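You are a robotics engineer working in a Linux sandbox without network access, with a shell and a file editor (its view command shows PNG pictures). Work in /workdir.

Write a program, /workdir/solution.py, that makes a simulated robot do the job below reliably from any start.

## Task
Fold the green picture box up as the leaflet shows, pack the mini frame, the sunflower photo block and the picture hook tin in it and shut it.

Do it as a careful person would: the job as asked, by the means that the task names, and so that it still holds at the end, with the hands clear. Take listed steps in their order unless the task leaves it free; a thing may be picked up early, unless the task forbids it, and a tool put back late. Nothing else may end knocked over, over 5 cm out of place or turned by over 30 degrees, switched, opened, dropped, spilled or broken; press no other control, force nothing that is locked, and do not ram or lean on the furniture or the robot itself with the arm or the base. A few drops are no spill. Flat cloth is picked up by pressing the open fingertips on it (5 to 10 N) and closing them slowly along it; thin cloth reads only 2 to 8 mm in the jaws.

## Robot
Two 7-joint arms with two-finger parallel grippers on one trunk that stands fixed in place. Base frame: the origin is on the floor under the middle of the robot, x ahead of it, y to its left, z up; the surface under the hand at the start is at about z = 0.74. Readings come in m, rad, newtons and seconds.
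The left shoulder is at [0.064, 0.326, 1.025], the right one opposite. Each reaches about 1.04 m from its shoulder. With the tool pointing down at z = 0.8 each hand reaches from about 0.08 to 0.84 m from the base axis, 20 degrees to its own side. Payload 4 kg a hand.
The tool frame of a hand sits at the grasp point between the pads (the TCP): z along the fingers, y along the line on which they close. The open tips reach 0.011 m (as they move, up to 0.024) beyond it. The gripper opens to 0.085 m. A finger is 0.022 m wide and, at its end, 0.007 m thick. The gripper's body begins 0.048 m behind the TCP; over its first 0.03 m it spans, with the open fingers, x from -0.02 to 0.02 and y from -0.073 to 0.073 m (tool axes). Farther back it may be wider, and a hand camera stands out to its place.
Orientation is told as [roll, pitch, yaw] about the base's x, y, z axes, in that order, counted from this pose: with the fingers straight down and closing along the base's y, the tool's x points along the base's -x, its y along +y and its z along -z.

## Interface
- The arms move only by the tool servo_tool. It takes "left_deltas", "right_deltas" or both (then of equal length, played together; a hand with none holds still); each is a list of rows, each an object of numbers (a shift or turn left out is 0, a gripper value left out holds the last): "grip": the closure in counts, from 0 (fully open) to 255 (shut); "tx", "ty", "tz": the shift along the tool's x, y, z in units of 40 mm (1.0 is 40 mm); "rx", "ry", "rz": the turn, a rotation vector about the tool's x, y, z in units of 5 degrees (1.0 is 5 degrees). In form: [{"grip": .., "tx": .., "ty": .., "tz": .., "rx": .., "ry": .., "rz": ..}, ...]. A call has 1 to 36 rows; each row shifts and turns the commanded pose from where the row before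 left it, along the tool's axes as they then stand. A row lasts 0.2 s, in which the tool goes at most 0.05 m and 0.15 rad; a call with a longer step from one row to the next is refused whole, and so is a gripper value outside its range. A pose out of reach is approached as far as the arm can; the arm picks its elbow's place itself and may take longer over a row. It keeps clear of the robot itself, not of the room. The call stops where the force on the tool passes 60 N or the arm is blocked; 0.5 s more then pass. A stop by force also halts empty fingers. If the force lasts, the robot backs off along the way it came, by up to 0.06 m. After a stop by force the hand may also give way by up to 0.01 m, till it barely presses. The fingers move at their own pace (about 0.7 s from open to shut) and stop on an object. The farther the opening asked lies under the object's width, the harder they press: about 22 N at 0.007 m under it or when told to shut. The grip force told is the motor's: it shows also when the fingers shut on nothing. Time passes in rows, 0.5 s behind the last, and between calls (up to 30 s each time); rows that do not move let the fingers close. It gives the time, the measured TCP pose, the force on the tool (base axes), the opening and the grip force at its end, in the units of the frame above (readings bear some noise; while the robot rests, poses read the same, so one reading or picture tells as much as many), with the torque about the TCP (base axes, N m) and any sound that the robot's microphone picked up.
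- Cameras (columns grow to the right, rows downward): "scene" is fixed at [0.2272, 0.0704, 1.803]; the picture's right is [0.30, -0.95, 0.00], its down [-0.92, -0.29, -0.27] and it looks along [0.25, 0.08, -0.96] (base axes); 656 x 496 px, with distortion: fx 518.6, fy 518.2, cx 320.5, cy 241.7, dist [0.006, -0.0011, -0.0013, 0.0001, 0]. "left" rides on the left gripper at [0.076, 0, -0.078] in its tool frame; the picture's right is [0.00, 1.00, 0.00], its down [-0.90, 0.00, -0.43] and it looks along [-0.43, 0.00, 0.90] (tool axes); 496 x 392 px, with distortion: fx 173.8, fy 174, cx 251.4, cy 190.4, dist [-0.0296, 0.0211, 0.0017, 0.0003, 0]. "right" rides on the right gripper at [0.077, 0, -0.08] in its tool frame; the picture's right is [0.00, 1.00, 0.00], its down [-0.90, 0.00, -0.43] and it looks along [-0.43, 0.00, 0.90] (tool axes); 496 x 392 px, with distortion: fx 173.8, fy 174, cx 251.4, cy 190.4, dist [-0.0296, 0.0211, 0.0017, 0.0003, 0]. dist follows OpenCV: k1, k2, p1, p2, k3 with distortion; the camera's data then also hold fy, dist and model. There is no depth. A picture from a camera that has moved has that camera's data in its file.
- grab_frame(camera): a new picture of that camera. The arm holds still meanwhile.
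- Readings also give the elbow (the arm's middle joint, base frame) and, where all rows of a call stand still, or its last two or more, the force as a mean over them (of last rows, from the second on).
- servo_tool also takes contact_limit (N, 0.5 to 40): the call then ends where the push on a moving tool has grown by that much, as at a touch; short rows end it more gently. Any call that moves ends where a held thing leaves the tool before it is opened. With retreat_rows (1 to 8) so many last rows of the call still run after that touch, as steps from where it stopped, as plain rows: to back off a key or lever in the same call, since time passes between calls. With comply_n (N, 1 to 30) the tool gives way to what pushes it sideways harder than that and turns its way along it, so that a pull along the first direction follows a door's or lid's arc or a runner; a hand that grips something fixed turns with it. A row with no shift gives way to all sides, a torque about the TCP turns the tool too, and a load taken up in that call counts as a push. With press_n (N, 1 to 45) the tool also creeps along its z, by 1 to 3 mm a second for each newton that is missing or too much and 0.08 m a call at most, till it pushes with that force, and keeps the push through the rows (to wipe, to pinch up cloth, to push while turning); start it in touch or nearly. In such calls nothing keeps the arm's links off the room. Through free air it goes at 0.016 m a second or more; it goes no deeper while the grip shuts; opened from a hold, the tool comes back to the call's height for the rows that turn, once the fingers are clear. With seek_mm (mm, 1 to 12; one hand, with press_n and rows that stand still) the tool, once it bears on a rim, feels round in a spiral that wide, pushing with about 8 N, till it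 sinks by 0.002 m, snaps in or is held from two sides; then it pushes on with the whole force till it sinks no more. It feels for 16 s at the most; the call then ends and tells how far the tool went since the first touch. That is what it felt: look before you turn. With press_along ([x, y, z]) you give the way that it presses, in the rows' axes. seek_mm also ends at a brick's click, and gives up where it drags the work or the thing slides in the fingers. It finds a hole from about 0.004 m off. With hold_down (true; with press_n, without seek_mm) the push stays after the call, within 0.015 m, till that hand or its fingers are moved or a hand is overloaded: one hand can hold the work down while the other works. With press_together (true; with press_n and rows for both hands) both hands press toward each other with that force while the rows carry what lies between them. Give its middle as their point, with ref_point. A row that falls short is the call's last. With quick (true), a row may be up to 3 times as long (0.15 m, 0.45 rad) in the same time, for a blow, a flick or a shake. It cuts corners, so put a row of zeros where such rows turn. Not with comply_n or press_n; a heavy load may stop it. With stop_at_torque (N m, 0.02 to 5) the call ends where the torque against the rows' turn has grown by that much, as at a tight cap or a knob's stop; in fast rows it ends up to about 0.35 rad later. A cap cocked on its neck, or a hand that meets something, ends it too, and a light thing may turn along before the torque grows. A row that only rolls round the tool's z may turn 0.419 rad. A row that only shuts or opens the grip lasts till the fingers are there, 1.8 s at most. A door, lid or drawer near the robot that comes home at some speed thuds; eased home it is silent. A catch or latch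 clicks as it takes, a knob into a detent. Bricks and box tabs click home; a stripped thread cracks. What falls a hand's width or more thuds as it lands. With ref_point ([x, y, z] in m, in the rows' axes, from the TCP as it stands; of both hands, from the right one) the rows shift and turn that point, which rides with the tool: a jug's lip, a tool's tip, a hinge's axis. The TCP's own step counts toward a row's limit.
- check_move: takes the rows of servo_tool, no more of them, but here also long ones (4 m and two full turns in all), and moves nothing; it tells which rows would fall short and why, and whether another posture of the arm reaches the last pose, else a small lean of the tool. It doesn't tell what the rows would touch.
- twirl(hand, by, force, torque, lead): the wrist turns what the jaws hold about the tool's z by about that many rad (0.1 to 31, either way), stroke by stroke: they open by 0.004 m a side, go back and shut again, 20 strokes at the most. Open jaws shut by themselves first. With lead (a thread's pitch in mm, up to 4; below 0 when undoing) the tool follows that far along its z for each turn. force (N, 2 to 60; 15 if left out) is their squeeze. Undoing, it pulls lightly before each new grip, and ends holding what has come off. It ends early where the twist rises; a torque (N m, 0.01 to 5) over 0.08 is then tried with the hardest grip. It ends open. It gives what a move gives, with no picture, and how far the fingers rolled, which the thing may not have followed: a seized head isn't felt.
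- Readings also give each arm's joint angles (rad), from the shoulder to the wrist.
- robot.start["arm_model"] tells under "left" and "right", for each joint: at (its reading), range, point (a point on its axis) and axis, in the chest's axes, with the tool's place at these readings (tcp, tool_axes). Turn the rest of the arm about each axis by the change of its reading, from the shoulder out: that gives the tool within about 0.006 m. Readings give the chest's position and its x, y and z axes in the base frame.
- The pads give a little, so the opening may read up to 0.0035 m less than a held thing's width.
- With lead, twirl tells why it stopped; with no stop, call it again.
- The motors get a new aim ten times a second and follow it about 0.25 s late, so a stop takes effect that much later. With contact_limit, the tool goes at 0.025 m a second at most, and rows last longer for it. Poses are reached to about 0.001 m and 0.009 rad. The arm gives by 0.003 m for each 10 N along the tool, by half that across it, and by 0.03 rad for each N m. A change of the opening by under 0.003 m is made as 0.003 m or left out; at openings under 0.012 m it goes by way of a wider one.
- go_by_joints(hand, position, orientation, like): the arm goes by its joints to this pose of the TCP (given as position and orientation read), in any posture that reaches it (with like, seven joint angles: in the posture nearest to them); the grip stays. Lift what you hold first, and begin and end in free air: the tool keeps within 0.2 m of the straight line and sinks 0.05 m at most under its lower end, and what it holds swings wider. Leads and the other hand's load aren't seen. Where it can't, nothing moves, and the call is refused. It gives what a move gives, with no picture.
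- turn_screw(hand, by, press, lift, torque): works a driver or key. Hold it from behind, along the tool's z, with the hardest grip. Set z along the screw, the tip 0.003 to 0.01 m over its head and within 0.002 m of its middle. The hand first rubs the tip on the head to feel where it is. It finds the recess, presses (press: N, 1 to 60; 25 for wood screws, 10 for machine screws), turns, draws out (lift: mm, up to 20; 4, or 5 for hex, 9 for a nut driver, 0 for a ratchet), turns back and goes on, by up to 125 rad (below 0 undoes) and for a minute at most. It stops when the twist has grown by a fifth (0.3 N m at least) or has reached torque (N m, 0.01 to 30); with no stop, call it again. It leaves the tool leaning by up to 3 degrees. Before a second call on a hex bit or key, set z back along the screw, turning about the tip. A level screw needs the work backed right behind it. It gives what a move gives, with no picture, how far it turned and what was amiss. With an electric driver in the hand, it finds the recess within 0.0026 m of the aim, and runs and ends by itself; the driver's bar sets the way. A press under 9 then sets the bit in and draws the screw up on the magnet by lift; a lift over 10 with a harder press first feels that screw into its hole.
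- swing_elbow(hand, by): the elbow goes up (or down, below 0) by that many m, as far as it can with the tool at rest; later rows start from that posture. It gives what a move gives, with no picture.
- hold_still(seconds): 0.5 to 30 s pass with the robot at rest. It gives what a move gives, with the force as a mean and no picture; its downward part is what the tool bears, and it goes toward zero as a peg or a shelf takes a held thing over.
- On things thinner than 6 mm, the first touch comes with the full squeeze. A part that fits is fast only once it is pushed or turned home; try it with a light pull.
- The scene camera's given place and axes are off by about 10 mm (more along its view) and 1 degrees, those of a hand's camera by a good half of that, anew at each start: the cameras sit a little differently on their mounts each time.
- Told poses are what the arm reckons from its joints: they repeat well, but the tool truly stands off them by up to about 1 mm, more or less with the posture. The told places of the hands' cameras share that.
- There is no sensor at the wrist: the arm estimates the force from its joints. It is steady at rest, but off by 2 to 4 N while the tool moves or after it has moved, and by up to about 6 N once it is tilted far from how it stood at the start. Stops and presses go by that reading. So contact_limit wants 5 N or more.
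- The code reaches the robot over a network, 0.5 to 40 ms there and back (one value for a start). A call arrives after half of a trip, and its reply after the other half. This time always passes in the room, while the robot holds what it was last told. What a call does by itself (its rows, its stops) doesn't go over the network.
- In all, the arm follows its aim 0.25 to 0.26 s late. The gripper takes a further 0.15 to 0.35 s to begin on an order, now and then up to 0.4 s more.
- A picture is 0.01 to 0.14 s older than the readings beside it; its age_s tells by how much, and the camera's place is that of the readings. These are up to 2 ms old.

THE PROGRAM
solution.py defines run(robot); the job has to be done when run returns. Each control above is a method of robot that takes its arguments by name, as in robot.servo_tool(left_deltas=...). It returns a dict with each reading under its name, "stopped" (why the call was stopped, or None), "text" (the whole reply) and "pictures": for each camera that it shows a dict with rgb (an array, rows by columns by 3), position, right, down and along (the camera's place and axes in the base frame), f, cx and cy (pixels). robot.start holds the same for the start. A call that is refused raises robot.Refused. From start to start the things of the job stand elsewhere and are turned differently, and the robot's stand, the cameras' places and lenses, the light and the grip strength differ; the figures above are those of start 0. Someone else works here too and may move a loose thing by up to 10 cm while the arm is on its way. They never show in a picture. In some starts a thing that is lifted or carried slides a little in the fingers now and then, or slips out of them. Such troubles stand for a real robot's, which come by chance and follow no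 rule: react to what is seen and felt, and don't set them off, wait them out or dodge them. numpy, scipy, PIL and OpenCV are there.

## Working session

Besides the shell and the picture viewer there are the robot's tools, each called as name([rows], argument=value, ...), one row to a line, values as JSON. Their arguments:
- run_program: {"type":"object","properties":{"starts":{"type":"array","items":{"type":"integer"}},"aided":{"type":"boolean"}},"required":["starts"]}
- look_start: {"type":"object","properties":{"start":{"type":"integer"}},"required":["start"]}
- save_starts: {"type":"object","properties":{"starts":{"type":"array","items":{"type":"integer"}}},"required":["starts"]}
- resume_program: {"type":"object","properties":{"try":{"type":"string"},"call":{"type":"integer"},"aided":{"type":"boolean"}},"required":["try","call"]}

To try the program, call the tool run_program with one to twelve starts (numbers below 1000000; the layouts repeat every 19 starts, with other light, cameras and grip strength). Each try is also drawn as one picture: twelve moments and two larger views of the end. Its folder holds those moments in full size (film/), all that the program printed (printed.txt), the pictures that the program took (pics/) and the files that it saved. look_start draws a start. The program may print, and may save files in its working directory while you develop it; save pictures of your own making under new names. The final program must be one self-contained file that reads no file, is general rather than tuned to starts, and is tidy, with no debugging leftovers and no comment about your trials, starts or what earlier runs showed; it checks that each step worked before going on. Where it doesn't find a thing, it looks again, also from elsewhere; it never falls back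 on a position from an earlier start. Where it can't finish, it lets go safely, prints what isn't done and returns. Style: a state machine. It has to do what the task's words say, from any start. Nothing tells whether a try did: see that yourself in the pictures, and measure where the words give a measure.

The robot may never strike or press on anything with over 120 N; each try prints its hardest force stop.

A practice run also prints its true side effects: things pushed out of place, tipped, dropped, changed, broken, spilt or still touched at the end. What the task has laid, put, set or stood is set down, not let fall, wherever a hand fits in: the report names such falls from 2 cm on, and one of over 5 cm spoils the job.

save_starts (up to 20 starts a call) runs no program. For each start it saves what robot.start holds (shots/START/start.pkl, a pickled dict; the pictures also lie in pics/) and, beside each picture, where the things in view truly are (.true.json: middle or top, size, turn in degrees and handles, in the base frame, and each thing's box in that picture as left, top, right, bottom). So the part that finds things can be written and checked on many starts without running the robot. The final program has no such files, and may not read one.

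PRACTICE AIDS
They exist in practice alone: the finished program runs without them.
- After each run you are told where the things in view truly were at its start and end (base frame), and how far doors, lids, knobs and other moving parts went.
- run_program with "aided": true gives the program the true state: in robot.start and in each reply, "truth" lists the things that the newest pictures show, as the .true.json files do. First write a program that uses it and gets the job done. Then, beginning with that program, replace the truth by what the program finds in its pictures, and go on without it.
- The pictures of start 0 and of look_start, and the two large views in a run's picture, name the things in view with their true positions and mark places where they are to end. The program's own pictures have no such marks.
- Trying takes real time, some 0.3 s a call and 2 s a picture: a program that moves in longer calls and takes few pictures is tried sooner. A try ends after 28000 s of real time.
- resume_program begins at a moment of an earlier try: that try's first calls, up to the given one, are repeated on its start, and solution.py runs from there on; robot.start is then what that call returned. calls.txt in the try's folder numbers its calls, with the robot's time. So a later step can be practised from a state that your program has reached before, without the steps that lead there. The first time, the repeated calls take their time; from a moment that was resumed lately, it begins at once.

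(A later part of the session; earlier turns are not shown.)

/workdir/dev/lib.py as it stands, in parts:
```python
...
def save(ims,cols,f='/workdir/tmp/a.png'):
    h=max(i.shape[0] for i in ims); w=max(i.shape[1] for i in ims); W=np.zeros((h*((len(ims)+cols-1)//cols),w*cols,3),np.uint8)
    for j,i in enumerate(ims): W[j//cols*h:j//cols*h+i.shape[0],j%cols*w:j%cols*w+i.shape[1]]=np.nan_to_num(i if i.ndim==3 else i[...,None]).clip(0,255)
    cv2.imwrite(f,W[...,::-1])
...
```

```bash
cd /workdir && grep -E "Ns=|NF=" runs/054_start14/trace.txt | head -16 | cut -c1-120; python3 - <<'E'
exec(open('dev/lib.py').read())
P=pickle.load(open('runs/054_start14/pics.pkl','rb')); ims=[p[3]['rgb'] for p in P if 106<=p[0]<=108]
P=pickle.load(open('runs/054_start0/pics.pkl','rb')); ims+=[p[3]['rgb'] for p in P if 207<=p[0]<=209 or 118<=p[0]<=120]
save(ims,3)
E
```

```text
25 LOC 0.4561,0.0934,-17.4 err 1.9,1.1,0.6 Ns=0/0
28 74s pry_side:868 Ns=3 |l -106.4,1.1,3.8 F13,2,2 g85.8
29 77s pry_side:870 Ns=38 |l -95.2,1.0,32.8 F14,1,-2 g85.8
30 79s pry_side:872 Ns=14 |l -112.4,1.1,71.0 F2,0,1 g85.1
33 LOC 0.4559,0.0933,-17.5 err 1.7,0.9,0.6 Ns=10/14
35 88s fold_side:877 Ns=143 NF=-16 NB=-16 |l -20.2,81.0,27.3 F9,2,-18 g85.8
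36 97s fold_side:881 Ns=147 NF=-28 NB=-28
37 99s fold_side:882 Ns=87 NF=-13 NB=-13 |l -68.7,81.3,86.4 F0,2,0 g85.1
40 LOC 0.4559,0.0929,-17.6 err 1.8,0.5,0.5 Ns=86/87
48 121s drag:974 box=0.451,0.093,0.741,-18,0 Ns=90 |l -97.0,62.9,22.9 F1,1,-1 g2.8
50 124s drag:979 Ns=87 |l -97.1,62.8,23.6 F1,1,0 g30.1
84 205s fold_ear:894 Ns=80 NB=156 |l -70.9,63.2,24.1 F-1,-0,-0 g0.0
86 215s fold_ear:896 Ns=79 NB=91 |l -63.9,128.5,83.7 F1,2,1 g0.0
90 LOC 0.4273,0.0910,-11.4 err 0.3,0.1,0.3 Ns=80/79 NB=92/91
110 270s fold_ear:894 Ns=78 NF=-10 |r -128.0,-132.7,39.7 F-2,1,0 g0.0
111 271s let_go:1310 Ns=84 NF=0 |r -128.7,-133.1,41.3 F1,1,1 g24.8
```

View /workdir/tmp/a.png

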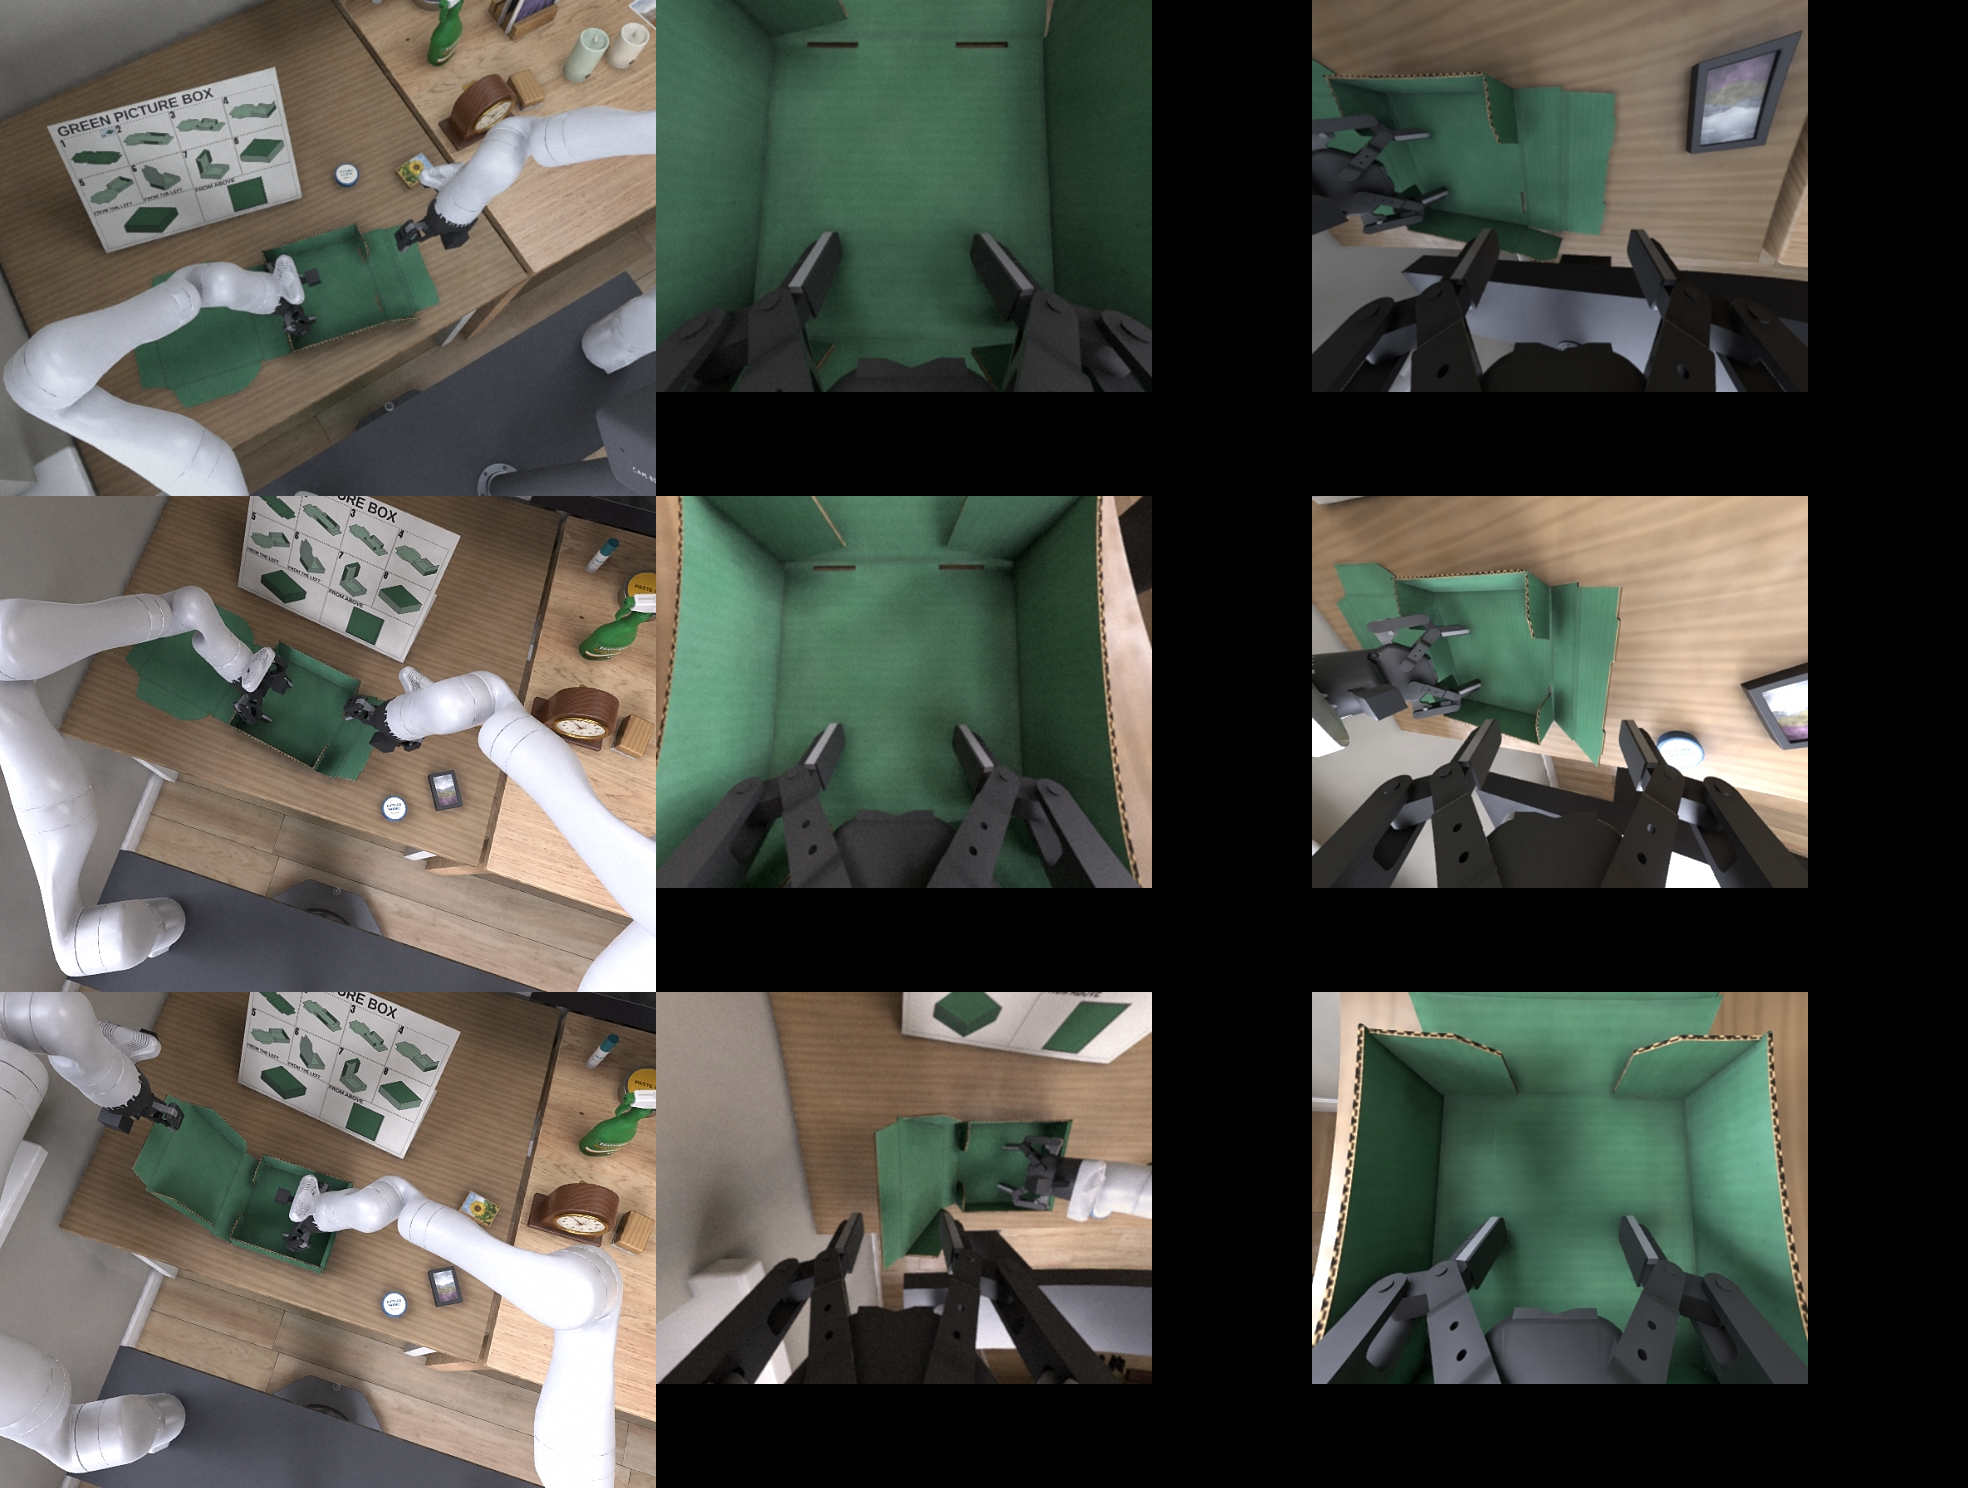

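```bash
cd /workdir && wc -l src/*.py dev/*.py && cat mk.sh && cat src/10_base.py
```

```text
   370 src/10_base.py
    93 src/20_box.py
   191 src/30_sight.py
    71 src/32_things.py
    61 src/35_room.py
   323 src/50_hands.py
   128 src/55_plan.py
   366 src/60_job.py
    96 src/90_dev.py
     1 dev/cheat.py
    16 dev/dry.py
    34 dev/dryjob.py
    23 dev/e1.py
    24 dev/e2.py
    24 dev/e3.py
    94 dev/fake.py
    26 dev/lib.py
    16 dev/mont.py
     5 dev/res.py
    13 dev/survey.py
    35 dev/x.py
    39 dev/x_first.py
  2049 total
#!/bin/bash
cd /workdir; cat src/[0-8]*.py src/90_dev.py "$@" > solution.py; python3 -m py_compile solution.py; date
"""Fold the green picture box, pack the three things in it and shut it."""
import re
from collections import Counter, namedtuple
from enum import Enum
from itertools import product

import cv2
import numpy as np
from scipy.optimize import least_squares
from scipy.spatial.transform import Rotation

LEFT, RIGHT = "left", "right"
HANDS = (LEFT, RIGHT)
CAMERAS = ("scene", LEFT, RIGHT)
TABLE_Z = 0.74

# The box's frame lies on the table under the middle of its floor: x runs from the near side
# to the far side, y from the front wall to the back wall. Lengths in m, angles in degrees.
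CARD = 0.003
SIDE_X = 0.0965
WALL_Y = 0.1015
EAR_Y = 0.0982
WALL = 0.053
EAR = 0.06
WALL_TOP = 0.007
INNER_WALL = 0.051
LID = 0.193
WING_X = 0.092
WING = 0.045
WING_END = 0.177
FLAP = 0.045

OPEN = 0.085
FINGER = 0.007
HALF_FINGER_WIDTH = 0.011
TOOL_DOWN = np.diag([-1.0, 1.0, -1.0])
JOINT_STIFFNESS = np.array([750.0, 640.0, 800.0, 950.0, 700.0, 700.0, 700.0])
LONGEST_LEAD = 0.031
UPPER_ARM, FOREARM, WRIST = 0.4208, 0.3143, 0.3095


# ---------------------------------------------------------------- geometry

def vec(*values):
    return np.array(values, float)


def sin(angle):
    return np.sin(np.radians(angle))


def cos(angle):
    return np.cos(np.radians(angle))


def rot_x(a):
    return np.array([[1, 0, 0], [0, cos(a), -sin(a)], [0, sin(a), cos(a)]])


def rot_y(a):
    return np.array([[cos(a), 0, sin(a)], [0, 1, 0], [-sin(a), 0, cos(a)]])


def rot_z(a):
    return np.array([[cos(a), -sin(a), 0], [sin(a), cos(a), 0], [0, 0, 1]])


def ramp(value, start, end):
    """0 before start, 1 behind end, linear between."""
    return float(np.clip((value - start) / (end - start), 0, 1))


def wrap(angle, period=360):
    return (angle + period / 2) % period - period / 2


def down(azimuth):
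    """Tool axes with the fingers straight down and the hand camera toward that azimuth."""
    return rot_z(azimuth - 180) @ TOOL_DOWN


def tip_reach(gap):
    """How far the fingertips stand beyond the TCP at this opening."""
    return np.sqrt(0.0575 ** 2 - (min(max(gap, 0), OPEN) / 2 - 0.0057) ** 2) - 0.033


# A TCP pose in the base frame, with the opening and the force that the tips are to exert.
Aim = namedtuple("Aim", "position axes gap force")


class Frame:
    """A place and three axes in the base frame."""

    def __init__(self, origin, axes):
        self.origin, self.axes = vec(*origin), axes

    @property
    def yaw(self):
        return np.degrees(np.arctan2(self.axes[1, 0], self.axes[0, 0]))

    def to_base(self, points):
        return self.origin + np.asarray(points, float) @ self.axes.T

    def to_local(self, points):
        return (np.asarray(points, float) - self.origin) @ self.axes

    def child(self, point, turn):
        """The frame that lies at a point of this one, turned by that matrix."""
        return Frame(self.to_base(point), self.axes @ turn)

    def aim(self, point, axes, gap=0.0, spot=(0, 0, 0), force=(0, 0, 0)):
        """The aim that puts a spot of the hand (tool axes, from between the tips) at the point."""
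        axes = self.axes @ axes
        position = self.to_base(point) - axes @ (vec(*spot) + vec(0, 0, tip_reach(gap)))
        return Aim(position, axes, gap, self.axes @ vec(*force))


TABLE = Frame((0, 0, TABLE_Z), np.eye(3))


class StepFailed(Exception):
    """A step did not come out as it should."""


# ---------------------------------------------------------------- arms

class ArmModel:
    """Kinematics of one arm, and how it gives under a load."""

    def __init__(self, model, chest):
        self.zero = np.array(model["at"])
        self.low, self.high = np.array(model["range"]).T
        self.points = np.array(model["point"]) + chest
        axes = np.array(model["axis"])
        self.joint_axes = axes / np.linalg.norm(axes, axis=1, keepdims=True)
        self.tcp = np.array(model["tcp"]) + chest
        self.tool_axes = np.array(model["tool_axes"]).T

    def forward(self, joints):
        """The TCP's position, its axes and its Jacobian."""
        turn, shift = np.eye(3), np.zeros(3)
        points, axes = [], []
        steps = Rotation.from_rotvec(self.joint_axes * (joints - self.zero)[:, None]).as_matrix()
        for axis, point, step in zip(self.joint_axes, self.points, steps):
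            points.append(turn @ point + shift)
            axes.append(turn @ axis)
            shift = shift + turn @ (point - step @ point)
            turn = turn @ step
        tcp = turn @ self.tcp + shift
        jacobian = np.vstack([np.cross(axes, tcp - np.array(points)).T, np.array(axes).T])
        return tcp, turn @ self.tool_axes, jacobian

    def stretch(self, aim):
        """How far the wrist is from the shoulder at this aim."""
        return np.linalg.norm(aim.position - WRIST * aim.axes[:, 2] - self.points[1])

    def strain(self, positions, directions):
        """How near the arm is to its limits (0: at ease, 1: at one) with the tool there."""
        reach = positions - WRIST * directions - self.points[1]
        stretch = np.linalg.norm(reach, axis=-1)
        reach /= stretch[..., None]
        along = np.clip((stretch ** 2 + FOREARM ** 2 - UPPER_ARM ** 2) / (2 * stretch * FOREARM), -1, 1)
        outward = np.sum(reach * directions, axis=-1)
        upward = (directions[..., 2] - reach[..., 2] * outward) / np.sqrt(1 - reach[..., 2] ** 2)
        bend = np.arccos(np.clip(along * outward - np.sqrt(1 - along ** 2) * upward, -1, 1))
        return np.max([(stretch - 0.685) / 0.05, (0.3 - stretch) / 0.055, (bend - 1.7) / 0.4], axis=0)

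    def heading(self, aim):
        """The azimuth from the shoulder to the wrist."""
        x, y, _ = aim.position - WRIST * aim.axes[:, 2] - self.points[1]
        return np.degrees(np.arctan2(y, x))

    def attitude(self, aim):
        """The aim's lean, as a rotation vector, and its azimuth, within the wrist's range."""
        pivot = np.cross((0, 0, -1), aim.axes[:, 2])
        lean = pivot / max(np.linalg.norm(pivot), 1e-9) * np.arccos(np.clip(-aim.axes[2, 2], -1, 1))
        x, y, _ = Rotation.from_rotvec(-lean).apply(aim.axes[:, 0])
        heading = self.heading(aim)
        return np.r_[lean, heading + wrap(np.degrees(np.arctan2(y, x)) - heading)]

    def posture(self, aim):
        """Joint angles that reach the aim with the elbow up."""
        reach = aim.position - self.points[0]
        heading = np.arctan2(reach[1], reach[0]) * self.joint_axes[0][2]
        weights = vec(1, 1, 1, 0.3, 0.3, 0.3)
        found = []
        for wrist in (-2.0, 0.0, 2.0):
            joints = vec(heading, 0.5, 0, 1.6, 0, 1.0, wrist)
            for _ in range(40):
                tcp, axes, jacobian = self.forward(joints)
                turn = Rotation.from_matrix(aim.axes @ axes.T).as_rotvec()
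                error = weights * np.r_[aim.position - tcp, turn]
                jacobian = weights[:, None] * jacobian
                jacobian[:, 2] = 0
                step = jacobian.T @ np.linalg.solve(jacobian @ jacobian.T + 1e-4 * np.eye(6), error)
                joints = np.clip(joints + step / max(1, np.abs(step).max() / 0.4), self.low, self.high)
            found.append((np.linalg.norm(error), tuple(joints)))
        return np.array(min(found)[1])

    def compliance(self, joints):
        """The fingertips' shift for each newton on them (a 3 by 3 matrix)."""
        _, axes, jacobian = self.forward(joints)
        at_tips = jacobian[:3] + np.cross(jacobian[3:].T, axes[:, 2] * 0.018).T
        return at_tips / JOINT_STIFFNESS @ at_tips.T


class Arms:
    """Moves the two hands through aims and keeps the newest readings."""

    def __init__(self, robot):
        self.robot = robot
        self.reading = robot.start
        chest = np.array(robot.start["chest position"])
        self.models = {hand: ArmModel(robot.start["arm_model"][hand], chest) for hand in HANDS}
        self.aims, self.commanded = {}, {}
        self.clicked = False
        for hand in HANDS:
            self.resync(hand, self.gap(hand))

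    def pose(self, hand):
        axes = Rotation.from_euler("xyz", self.reading[hand + "_orientation"]).as_matrix()
        return np.array(self.reading[hand + "_position"]), axes @ TOOL_DOWN

    def gap(self, hand):
        return self.reading[hand + "_finger_gap"]

    def joints(self, hand):
        return np.array(self.reading[hand + "_joint angles"])

    def spot(self, hand, spot=(0, 0, 0)):
        """Where a spot of the hand (tool axes, from between the tips) is."""
        position, axes = self.pose(hand)
        return position + axes @ (vec(*spot) + vec(0, 0, tip_reach(self.gap(hand))))

    def push(self, hand):
        """The force that the hand exerts."""
        return -np.array(self.reading[hand + "_force"])

    def resync(self, hand, gap=None):
        """Takes the measured pose as the commanded one, as after a stop."""
        self.commanded[hand] = self.pose(hand)
        gap = self.aims[hand].gap if gap is None else gap
        self.aims[hand] = Aim(*self.commanded[hand], gap, np.zeros(3))

    def call(self, tool, **arguments):
        self.reading = getattr(self.robot, tool)(**arguments)
        self.clicked |= bool(re.search(r"heard:.*click", self.reading["text"]))
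        return self.reading

    def picture(self, camera):
        return self.robot.grab_frame(camera=camera)["pictures"][camera]

    def _fill_in(self, hand, way, step, turn):
        """The way, cut into aims that lie one row apart."""
        aims, start = [], self.aims[hand]
        for end in way:
            twist = Rotation.from_matrix(start.axes.T @ end.axes).as_rotvec()
            rows = int(np.ceil(max(np.linalg.norm(end.position - start.position) / step,
                                   np.linalg.norm(twist) / np.radians(turn),
                                   np.linalg.norm(end.force - start.force) / 8.0, 0.5)))
            for part in np.arange(1, rows + 1) / rows:
                aims.append(Aim(start.position + part * (end.position - start.position),
                                start.axes @ Rotation.from_rotvec(part * twist).as_matrix(),
                                end.gap, start.force + part * (end.force - start.force)))
            start = end
        return aims

    def _rows(self, hand, aims):
        give = self.models[hand].compliance(self.joints(hand))
        position, axes = self.commanded[hand]
        rows = []
        for aim in aims:
            lead = give @ aim.force
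            goal = aim.position + lead / max(1, np.linalg.norm(lead) / LONGEST_LEAD)
            shift = axes.T @ (goal - position) / 0.04
            turn = Rotation.from_matrix(axes.T @ aim.axes).as_rotvec(degrees=True) / 5
            grip = np.clip(255 * (1 - aim.gap / OPEN), 0, 255)
            values = map(float, (*shift, *turn, grip))
            rows.append(dict(zip(("tx", "ty", "tz", "rx", "ry", "rz", "grip"), values)))
            position, axes = goal, aim.axes
        return rows, (position, axes)

    def move(self, ways, step=0.035, turn=7.5, **options):
        """Plays each hand's way of aims. Tells whether a contact_limit ended it early."""
        while any(ways.values()):
            paths = {hand: self._fill_in(hand, way, step, turn) for hand, way in ways.items() if way}
            length = min(36, max(map(len, paths.values())))
            arguments, ends = dict(options), {}
            for hand, path in paths.items():
                aims = (path + path[-1:] * length)[:length]
                arguments[hand + "_deltas"], commanded = self._rows(hand, aims)
                ends[hand] = aims[-1], commanded
            reply = self.call("servo_tool", **arguments)
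            stopped = reply["stopped"]
            short = [hand for hand in paths if hand + " hand out of reach" in reply["text"]]
            for hand in paths:
                self.aims[hand], self.commanded[hand] = ends[hand]
                if stopped or hand in short:
                    self.resync(hand)
            for hand in short:
                if np.linalg.norm(self.pose(hand)[0] - ends[hand][0].position) > 0.01:
                    raise StepFailed(f"the {hand} hand does not reach")
            if stopped and "left the tool" in stopped:
                length = int(re.search(r"row (\d+)", stopped).group(1)) - 1
            elif stopped and "contact_limit" in options:
                return True
            elif stopped:
                raise StepFailed(stopped)
            ways = {hand: path[length:] for hand, path in paths.items()}
        return False

    def go(self, hand, *way, **options):
        return self.move({hand: way}, **options)

    def grip(self, hand, gap, aim=None):
        """Sets the opening, at the given aim or where the hand is."""
        self.go(hand, *[(aim or self.aims[hand])._replace(gap=gap)] * 4)

    def rise(self, hand, by, **options):
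        aim = self.aims[hand]
        self.go(hand, aim._replace(force=np.zeros(3)),
                aim._replace(position=aim.position + vec(0, 0, by), force=np.zeros(3)), **options)

    def travel(self, hand, aim, height):
        """Goes to the aim with the tips at least that high over the table on the way."""
        start = self.aims[hand]._replace(force=np.zeros(3))
        ends = [np.r_[np.maximum(end.position, (-9, -9, TABLE_Z + height + tip_reach(0))),
                      self.models[hand].attitude(end)] for end in (start, aim)]
        legs = 1 + int(abs(ends[1][-1] - ends[0][-1]) / 30)
        across = [aim._replace(position=pose[:3], axes=Rotation.from_rotvec(pose[3:6]).as_matrix() @ down(pose[6]))
                  for pose in np.linspace(*ends, legs + 1)[1:]]
        self.go(hand, start._replace(position=ends[0][:3]), *across, aim)

    def bear_down(self, hand, aim):
        """Comes down on the aim, builds up its force and keeps it."""
        idle = self.push(hand)
        part = aim.force * min(1, 20 / np.linalg.norm(aim.force))
        self.go(hand, aim._replace(force=np.zeros(3)), aim._replace(force=part), step=0.005)
        part = part + np.clip(part - (self.push(hand) - idle), -6, 6)
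        lead = self.models[hand].compliance(self.joints(hand)) @ part
        along = lead / np.linalg.norm(lead)
        self.go(hand, aim._replace(force=part))
        self.go(hand, *[self.aims[hand]] * 3, press_n=min(float(aim.force @ along), 45.0),
                hold_down=True, press_along=(aim.axes.T @ along).tolist())

    def let_up(self, hand, by):
        """Ends bear_down, backing off the way it pressed, and lifts the hand."""
        aim = self.aims[hand]
        excess = np.linalg.norm(self.push(hand)) * 1.3 / np.linalg.norm(aim.force)
        self.go(hand, aim._replace(force=aim.force * (1 - excess)))
        self.resync(hand)
        self.rise(hand, by)

    def wait(self, seconds):
        self.call("hold_still", seconds=seconds)

    def raise_elbow(self, hand):
        self.call("swing_elbow", hand=hand, by=0.15)
        self.resync(hand)

    def go_by_joints(self, hand, aim):
        """Goes to the aim and ends with the elbow up."""
        orientation = Rotation.from_matrix(aim.axes @ TOOL_DOWN.T).as_euler("xyz")
        reply = self.call("go_by_joints", hand=hand, position=aim.position.tolist(),
                          orientation=orientation.tolist(),
                          like=self.models[hand].posture(aim).tolist())
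        self.resync(hand)
        if reply["stopped"]:
            raise StepFailed(reply["stopped"])
```

```bash
cd /workdir && cat src/20_box.py src/30_sight.py
```

```text
# ---------------------------------------------------------------- the box

# A panel's own frame lies in the middle of its crease: x along the crease, y toward the free
# edge, z out of the inner face. place and turn give that frame in the parent's when flat.
Panel = namedtuple("Panel", "parent place turn outline")
SIDE_NAME = {-1: "near", 1: "far"}


def symmetric(*corners):
    return [*corners, *((-x, y) for x, y in reversed(corners))]


def oblong(half_width, length):
    return symmetric((half_width, 0), (half_width, length))


def list_panels():
    tab = (0.072, INNER_WALL), (0.071, INNER_WALL + CARD), (0.038, INNER_WALL + CARD), (0.037, INNER_WALL)
    panels = {
        "floor": Panel(None, (0, 0), 0, symmetric((SIDE_X, -WALL_Y), (SIDE_X, WALL_Y))),
        "front wall": Panel("floor", (0, -WALL_Y), 180, oblong(0.098, WALL)),
        "wall top": Panel("front wall", (0, WALL), 0, oblong(0.094, WALL_TOP)),
        "inner wall": Panel("wall top", (0, WALL_TOP), 0, symmetric((0.0923, 0), (0.0923, INNER_WALL), *tab)),
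        "back wall": Panel("floor", (0, WALL_Y), 0, oblong(0.098, WALL)),
        "lid": Panel("back wall", (0, WALL), 0, oblong(WING_X, LID)),
        "flap": Panel("lid", (0, LID), 0, symmetric((0.088, 0), (0.075, FLAP))),
    }
    ear = [(-0.0235, 0), (0.0247, 0), (0.0247, 0.04), (0.015, EAR), (-0.0235, EAR)]
    wing = [(0.006, 0), (0.186, 0), (0.17, WING), (0.055, WING), (0.027, 0.03), (0.012, 0.015)]
    for side, name in SIDE_NAME.items():
        panels[f"{name} side"] = Panel("floor", (side * SIDE_X, 0), -90 * side, oblong(EAR_Y, WALL))
        panels[f"{name} wing"] = Panel("lid", (side * WING_X, 0), -90 * side, [(-side * x, y) for x, y in wing])
        for end, label in ((-1, "front"), (1, "back")):
            panels[f"{name} {label} ear"] = Panel(f"{name} side", (-side * end * EAR_Y, WALL / 2), 90 * side * end,
                                                  [(side * end * x, y) for x, y in ear])
    return panels


PANELS = list_panels()


def carried_by(names):
    """These panels and all that hang on them."""
    carried = []
    for name, panel in PANELS.items():
        if name in names or panel.parent in carried:
            carried.append(name)
    return carried


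def sides_of(outline):
    """The starts, ends and outward normals of an outline's sides."""
    starts = np.c_[outline, np.zeros(len(outline))]
    ends = np.roll(starts, -1, axis=0)
    normals = np.cross(ends - starts, np.cross(starts, ends).sum(axis=0))
    return starts, ends, normals / np.linalg.norm(normals, axis=1, keepdims=True)


def points_on(outline, spacing=0.005):
    """Points along an outline, and the outward normal at each."""
    points, normals = [], []
    for start, end, normal in zip(*sides_of(outline)):
        count = int(np.linalg.norm(end - start) / spacing)
        points += [start + (end - start) * (index + 0.5) / count for index in range(count)]
        normals += [normal] * count
    return np.array(points), np.array(normals)


RIMS = {name: points_on(panel.outline) for name, panel in PANELS.items()}
HULLS = {name: sides_of(cv2.convexHull(np.float32(panel.outline))[:, 0]) for name, panel in PANELS.items()}


def panel_frames(box, folds):
    """Each panel's frame, with the creases bent by the angles in folds."""
    frames = {None: box.child((0, 0, CARD / 2), np.eye(3))}
    for name, panel in PANELS.items():
        frames[name] = frames[panel.parent].child((*panel.place, 0), rot_z(panel.turn) @ rot_x(folds.get(name, 0)))
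    del frames[None]
    return frames


def first_hit(frames, eye, points):
    """Where each ray from the eye meets the card first, as a share of the way to its point."""
    nearest = np.full(len(points), np.inf)
    for name, frame in frames.items():
        start, rays = frame.to_local(eye), (points - eye) @ frame.axes
        share = (np.copysign(CARD / 2, start[2]) - start[2]) / (rays[:, 2] + 1e-12)
        corners, _, normals = HULLS[name]
        inside = ((start + share[:, None] * rays) @ normals.T <= np.sum(corners * normals, axis=1)).all(axis=1)
        nearest = np.where(inside & (share > 0), np.minimum(nearest, share), nearest)
    return nearest


# ---------------------------------------------------------------- seeing

GREEN, WOODEN = 0.1, -0.02
WOOD = vec(1.26, 0.98, 0.76)


class View:
    """A picture with its camera. A mount is the camera's shift and turn off its told place."""

    def __init__(self, camera, picture, mount, balance):
        self.camera, self.picture = camera, picture
        self.told = Frame(picture["position"], np.array([picture[key] for key in ("right", "down", "along")]).T)
        self.rgb = np.float32(picture["rgb"] * balance)
        self.remount(mount)

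    def remount(self, mount):
        self.eye = self.told.child(mount[:3], Rotation.from_rotvec(mount[3:]).as_matrix())

    def project(self, points):
        """The pixel of each point; far outside the picture for a point that is out of view."""
        x, y, z = np.moveaxis(self.eye.to_local(points), -1, 0)
        x, y = x / np.maximum(z, 1e-3), y / np.maximum(z, 1e-3)
        k1, k2, p1, p2, k3 = self.picture.get("dist", np.zeros(5))
        square = np.minimum(x * x + y * y, 3.5)
        scale = 1 + square * (k1 + square * (k2 + square * k3))
        x, y = (x * scale + 2 * p1 * x * y + p2 * (square + 2 * x * x),
                y * scale + 2 * p2 * x * y + p1 * (square + 2 * y * y))
        pixels = (self.picture["f"] * x + self.picture["cx"],
                  self.picture.get("fy", self.picture["f"]) * y + self.picture["cy"])
        return np.where((z > 0.02)[..., None], np.stack(pixels, axis=-1), -1e4)

    def colours(self, pixels):
        """The colour at each pixel, NaN outside the picture."""
        if not pixels.size:
            return np.zeros((*pixels.shape[:-1], 3))
        rows = np.float32(pixels).reshape(len(pixels), -1, 2)
        return cv2.remap(self.rgb, rows, None, cv2.INTER_LINEAR, borderValue=(np.nan,) * 3).reshape(*pixels.shape[:-1], 3)

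    def colours_at(self, points):
        return self.colours(self.project(points))


def greenness(colours):
    red, green, _ = np.moveaxis(colours, -1, 0)
    return (green - red) / (green + red + 20)


def tint(colours):
    """How much redder and how much yellower than the table's wood the colours are."""
    red, green, blue = np.moveaxis(colours / WOOD, -1, 0)
    return (red - green) / (red + green + 10), (green - blue) / (green + blue + 10)


Rim = namedtuple("Rim", "name points normals clear")


def visible_rim(view, frames, name, margin=0.004):
    """The part of a panel's outline that no panel hides; clear tells where none lies behind it."""
    frame, eye = frames[name], view.eye.origin
    points, normals = RIMS[name]
    points = points + vec(0, 0, np.copysign(CARD / 2, frame.to_local(eye)[2]))
    rays = frame.to_local(eye) - points
    facing = np.abs(rays[:, 2]) > 0.08 * np.linalg.norm(rays, axis=1)
    seen = facing & (first_hit(frames, eye, frame.to_base(points - 0.001 * normals)) > 0.995)
    clear = np.isinf(first_hit(frames, eye, frame.to_base(points + margin * normals)))
    return Rim(name, points[seen], normals[seen], clear[seen])


def across(view, frame, rim):
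    """The pixel of each rim point, and the direction in the picture that leads off the panel."""
    pixels = view.project(frame.to_base(rim.points))
    along = view.project(frame.to_base(rim.points + 0.001 * np.cross(rim.normals, (0, 0, 1)))) - pixels
    outward = view.project(frame.to_base(rim.points + 0.001 * rim.normals)) - pixels
    square = along[:, ::-1] * (1, -1) / (np.linalg.norm(along, axis=1, keepdims=True) + 1e-9)
    return pixels, square * np.sign(np.sum(square * outward, axis=1, keepdims=True))


Match = namedtuple("Match", "view name points pixels directions")


def match_rim(view, frames, name, reach):
    """Finds where the green ends, within reach pixels of the panel's outline."""
    rim = visible_rim(view, frames, name)
    pixels, directions = across(view, frames[name], rim)
    steps = np.arange(-reach - 3, reach + 3.1, 0.5)
    colours = view.colours(pixels[:, None] + steps[:, None] * directions[:, None])
    excess, green = colours[..., 1] - colours[..., 0], greenness(colours)
    drop = np.nan_to_num(excess[:, 3:-7] - excess[:, 7:-3])
    real = (green[:, :-12] > GREEN) & (green[:, 12:] < WOODEN)
    best = np.argmax(drop[:, 1:-1] * real, axis=1)
    rows = np.arange(len(best))
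    before, peak, behind = (drop[rows, best + index] for index in range(3))
    found = rim.clear & real[rows, best] & (peak >= np.maximum(before, behind)) & (peak > 8)
    shift = steps[best + 6] + 0.25 * (before - behind) / np.minimum(before - 2 * peak + behind, -1e-3)
    return Match(view, name, rim.points[found], (pixels + shift[:, None] * directions)[found], directions[found])


def edge_evidence(view, frames, name):
    """At how many points of the panel's outline the green ends, be it only for the cut edge."""
    rim = visible_rim(view, frames, name)
    pixels, directions = across(view, frames[name], rim)
    distances = np.linalg.norm(frames[name].to_base(rim.points) - view.eye.origin, axis=1, keepdims=True)
    slack = directions * (2 + 0.0015 * view.picture["f"] / distances)
    green = greenness(view.colours(pixels[:, None] + np.linspace(-1, 1, 9)[:, None] * slack[:, None]))
    return np.nansum(np.clip((green[:, 0] - green.min(axis=1) - 0.06) / 0.12, 0, 1) * (green[:, 0] > GREEN))


def moved(box, x, y, yaw):
    return box.child((x, y, 0), rot_z(yaw))


def search_box(views, box, folds, reach, turn):
    """The box's rough place, within reach and turn of the given one, and how much of it shows."""
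    frames = panel_frames(box, folds)
    shifts = 0.014 * np.arange(-(reach // 0.014), reach // 0.014 + 1)
    shifts = np.stack(np.meshgrid(shifts, shifts, [0]), axis=-1).reshape(-1, 1, 3)
    probes = []
    for view in views:
        rims = [visible_rim(view, frames, name, 0.012) for name in PANELS]
        pair = [np.vstack([frames[rim.name].to_base(rim.points + off * rim.normals)[rim.clear] for rim in rims])[::4]
                for off in (-0.012, 0.012)]
        probes.append((view, *map(box.to_local, pair)))
    found = []
    for yaw in range(-turn, turn + 1, 4):
        turned = moved(box, 0, 0, yaw)
        hits = np.hstack([(greenness(view.colours_at(turned.to_base(inner) + shifts)) > GREEN)
                          & (greenness(view.colours_at(turned.to_base(outer) + shifts)) < WOODEN)
                          for view, inner, outer in probes]).mean(axis=1)
        if yaw == 0:
            hits[len(hits) // 2] *= 1.1
        found.append((Frame(turned.origin + shifts[hits.argmax(), 0], turned.axes), hits.max()))
    return max(found, key=lambda entry: entry[1])


def best_folds(views, box, choices, names):
    """The choice of fold angles whose outlines of the named panels show best, and that score."""
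    scores = []
    for folds in choices:
        frames = panel_frames(box, folds)
        scores.append(sum(edge_evidence(view, frames, name) for view in views for name in names))
    scores = np.convolve(np.pad(scores, 1, "edge"), (0.25, 0.5, 0.25), "valid")
    return choices[scores.argmax()], scores.max()


class Sight:
    """Takes pictures, knows how each camera is off, and fits the box's model to what they show."""

    def __init__(self, arms):
        self.arms = arms
        self.mounts = {camera: np.zeros(6) for camera in CAMERAS}
        self.balances = {camera: np.ones(3) for camera in CAMERAS}

    def view(self, camera, picture):
        return View(camera, picture, self.mounts[camera], self.balances[camera])

    def look(self, *cameras):
        return [self.view(camera, self.arms.picture(camera)) for camera in cameras]

    def balance(self, views, blank):
        """Takes each camera's colour cast out, by the wood round the flat box."""
        ring = blank.to_base([(x, y, 0) for x in (-0.16, 0.16) for y in np.arange(-0.2, 0.4, 0.005)]
                             + [(x, y, 0) for y in (-0.225, 0.4) for x in np.arange(-0.15, 0.15, 0.005)])
        for camera in CAMERAS:
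            colours = np.vstack([view.colours_at(ring) for view in views if view.camera == camera])
            wood = colours[greenness(colours) < 2 * WOODEN]
            if len(wood) > 20:
                self.balances[camera] *= WOOD / np.median(wood / wood.mean(axis=1, keepdims=True), axis=0)
        return [self.view(view.camera, view.picture) for view in views]

    def fit(self, views, box, folds, names=tuple(PANELS), calibrate=False):
        """The box's place at which the named panels fit best. To calibrate, the mounts are fitted too."""
        cameras = CAMERAS if calibrate else ()
        spread = np.ravel([np.repeat((0.012, 0.02) if camera == "scene" else (0.006, 0.012), 3) for camera in cameras])

        def misses(values):
            self.mounts.update(zip(cameras, values[3:].reshape(-1, 6)))
            for view in views:
                view.remount(self.mounts[view.camera])
            frames = panel_frames(moved(box, *values[:3]), folds)
            off = [np.sum((view.project(frames[name].to_base(points)) - pixels) * directions, axis=1)
                   for view, name, points, pixels, directions in matches if len(points)]
            return np.concatenate([*off, values[:3] / (0.01, 0.01, 3), values[3:] / spread / 2])

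        for reach in (16, 8, 4, 2):
            matches = [match_rim(view, panel_frames(box, folds), name, reach) for view in views for name in names]
            start = np.r_[0, 0, 0, np.ravel([self.mounts[camera] for camera in cameras])]
            values = least_squares(misses, start, loss="soft_l1", f_scale=reach / 6, x_scale="jac").x
            misses(values)
            box = moved(box, *values[:3])
        return box
```

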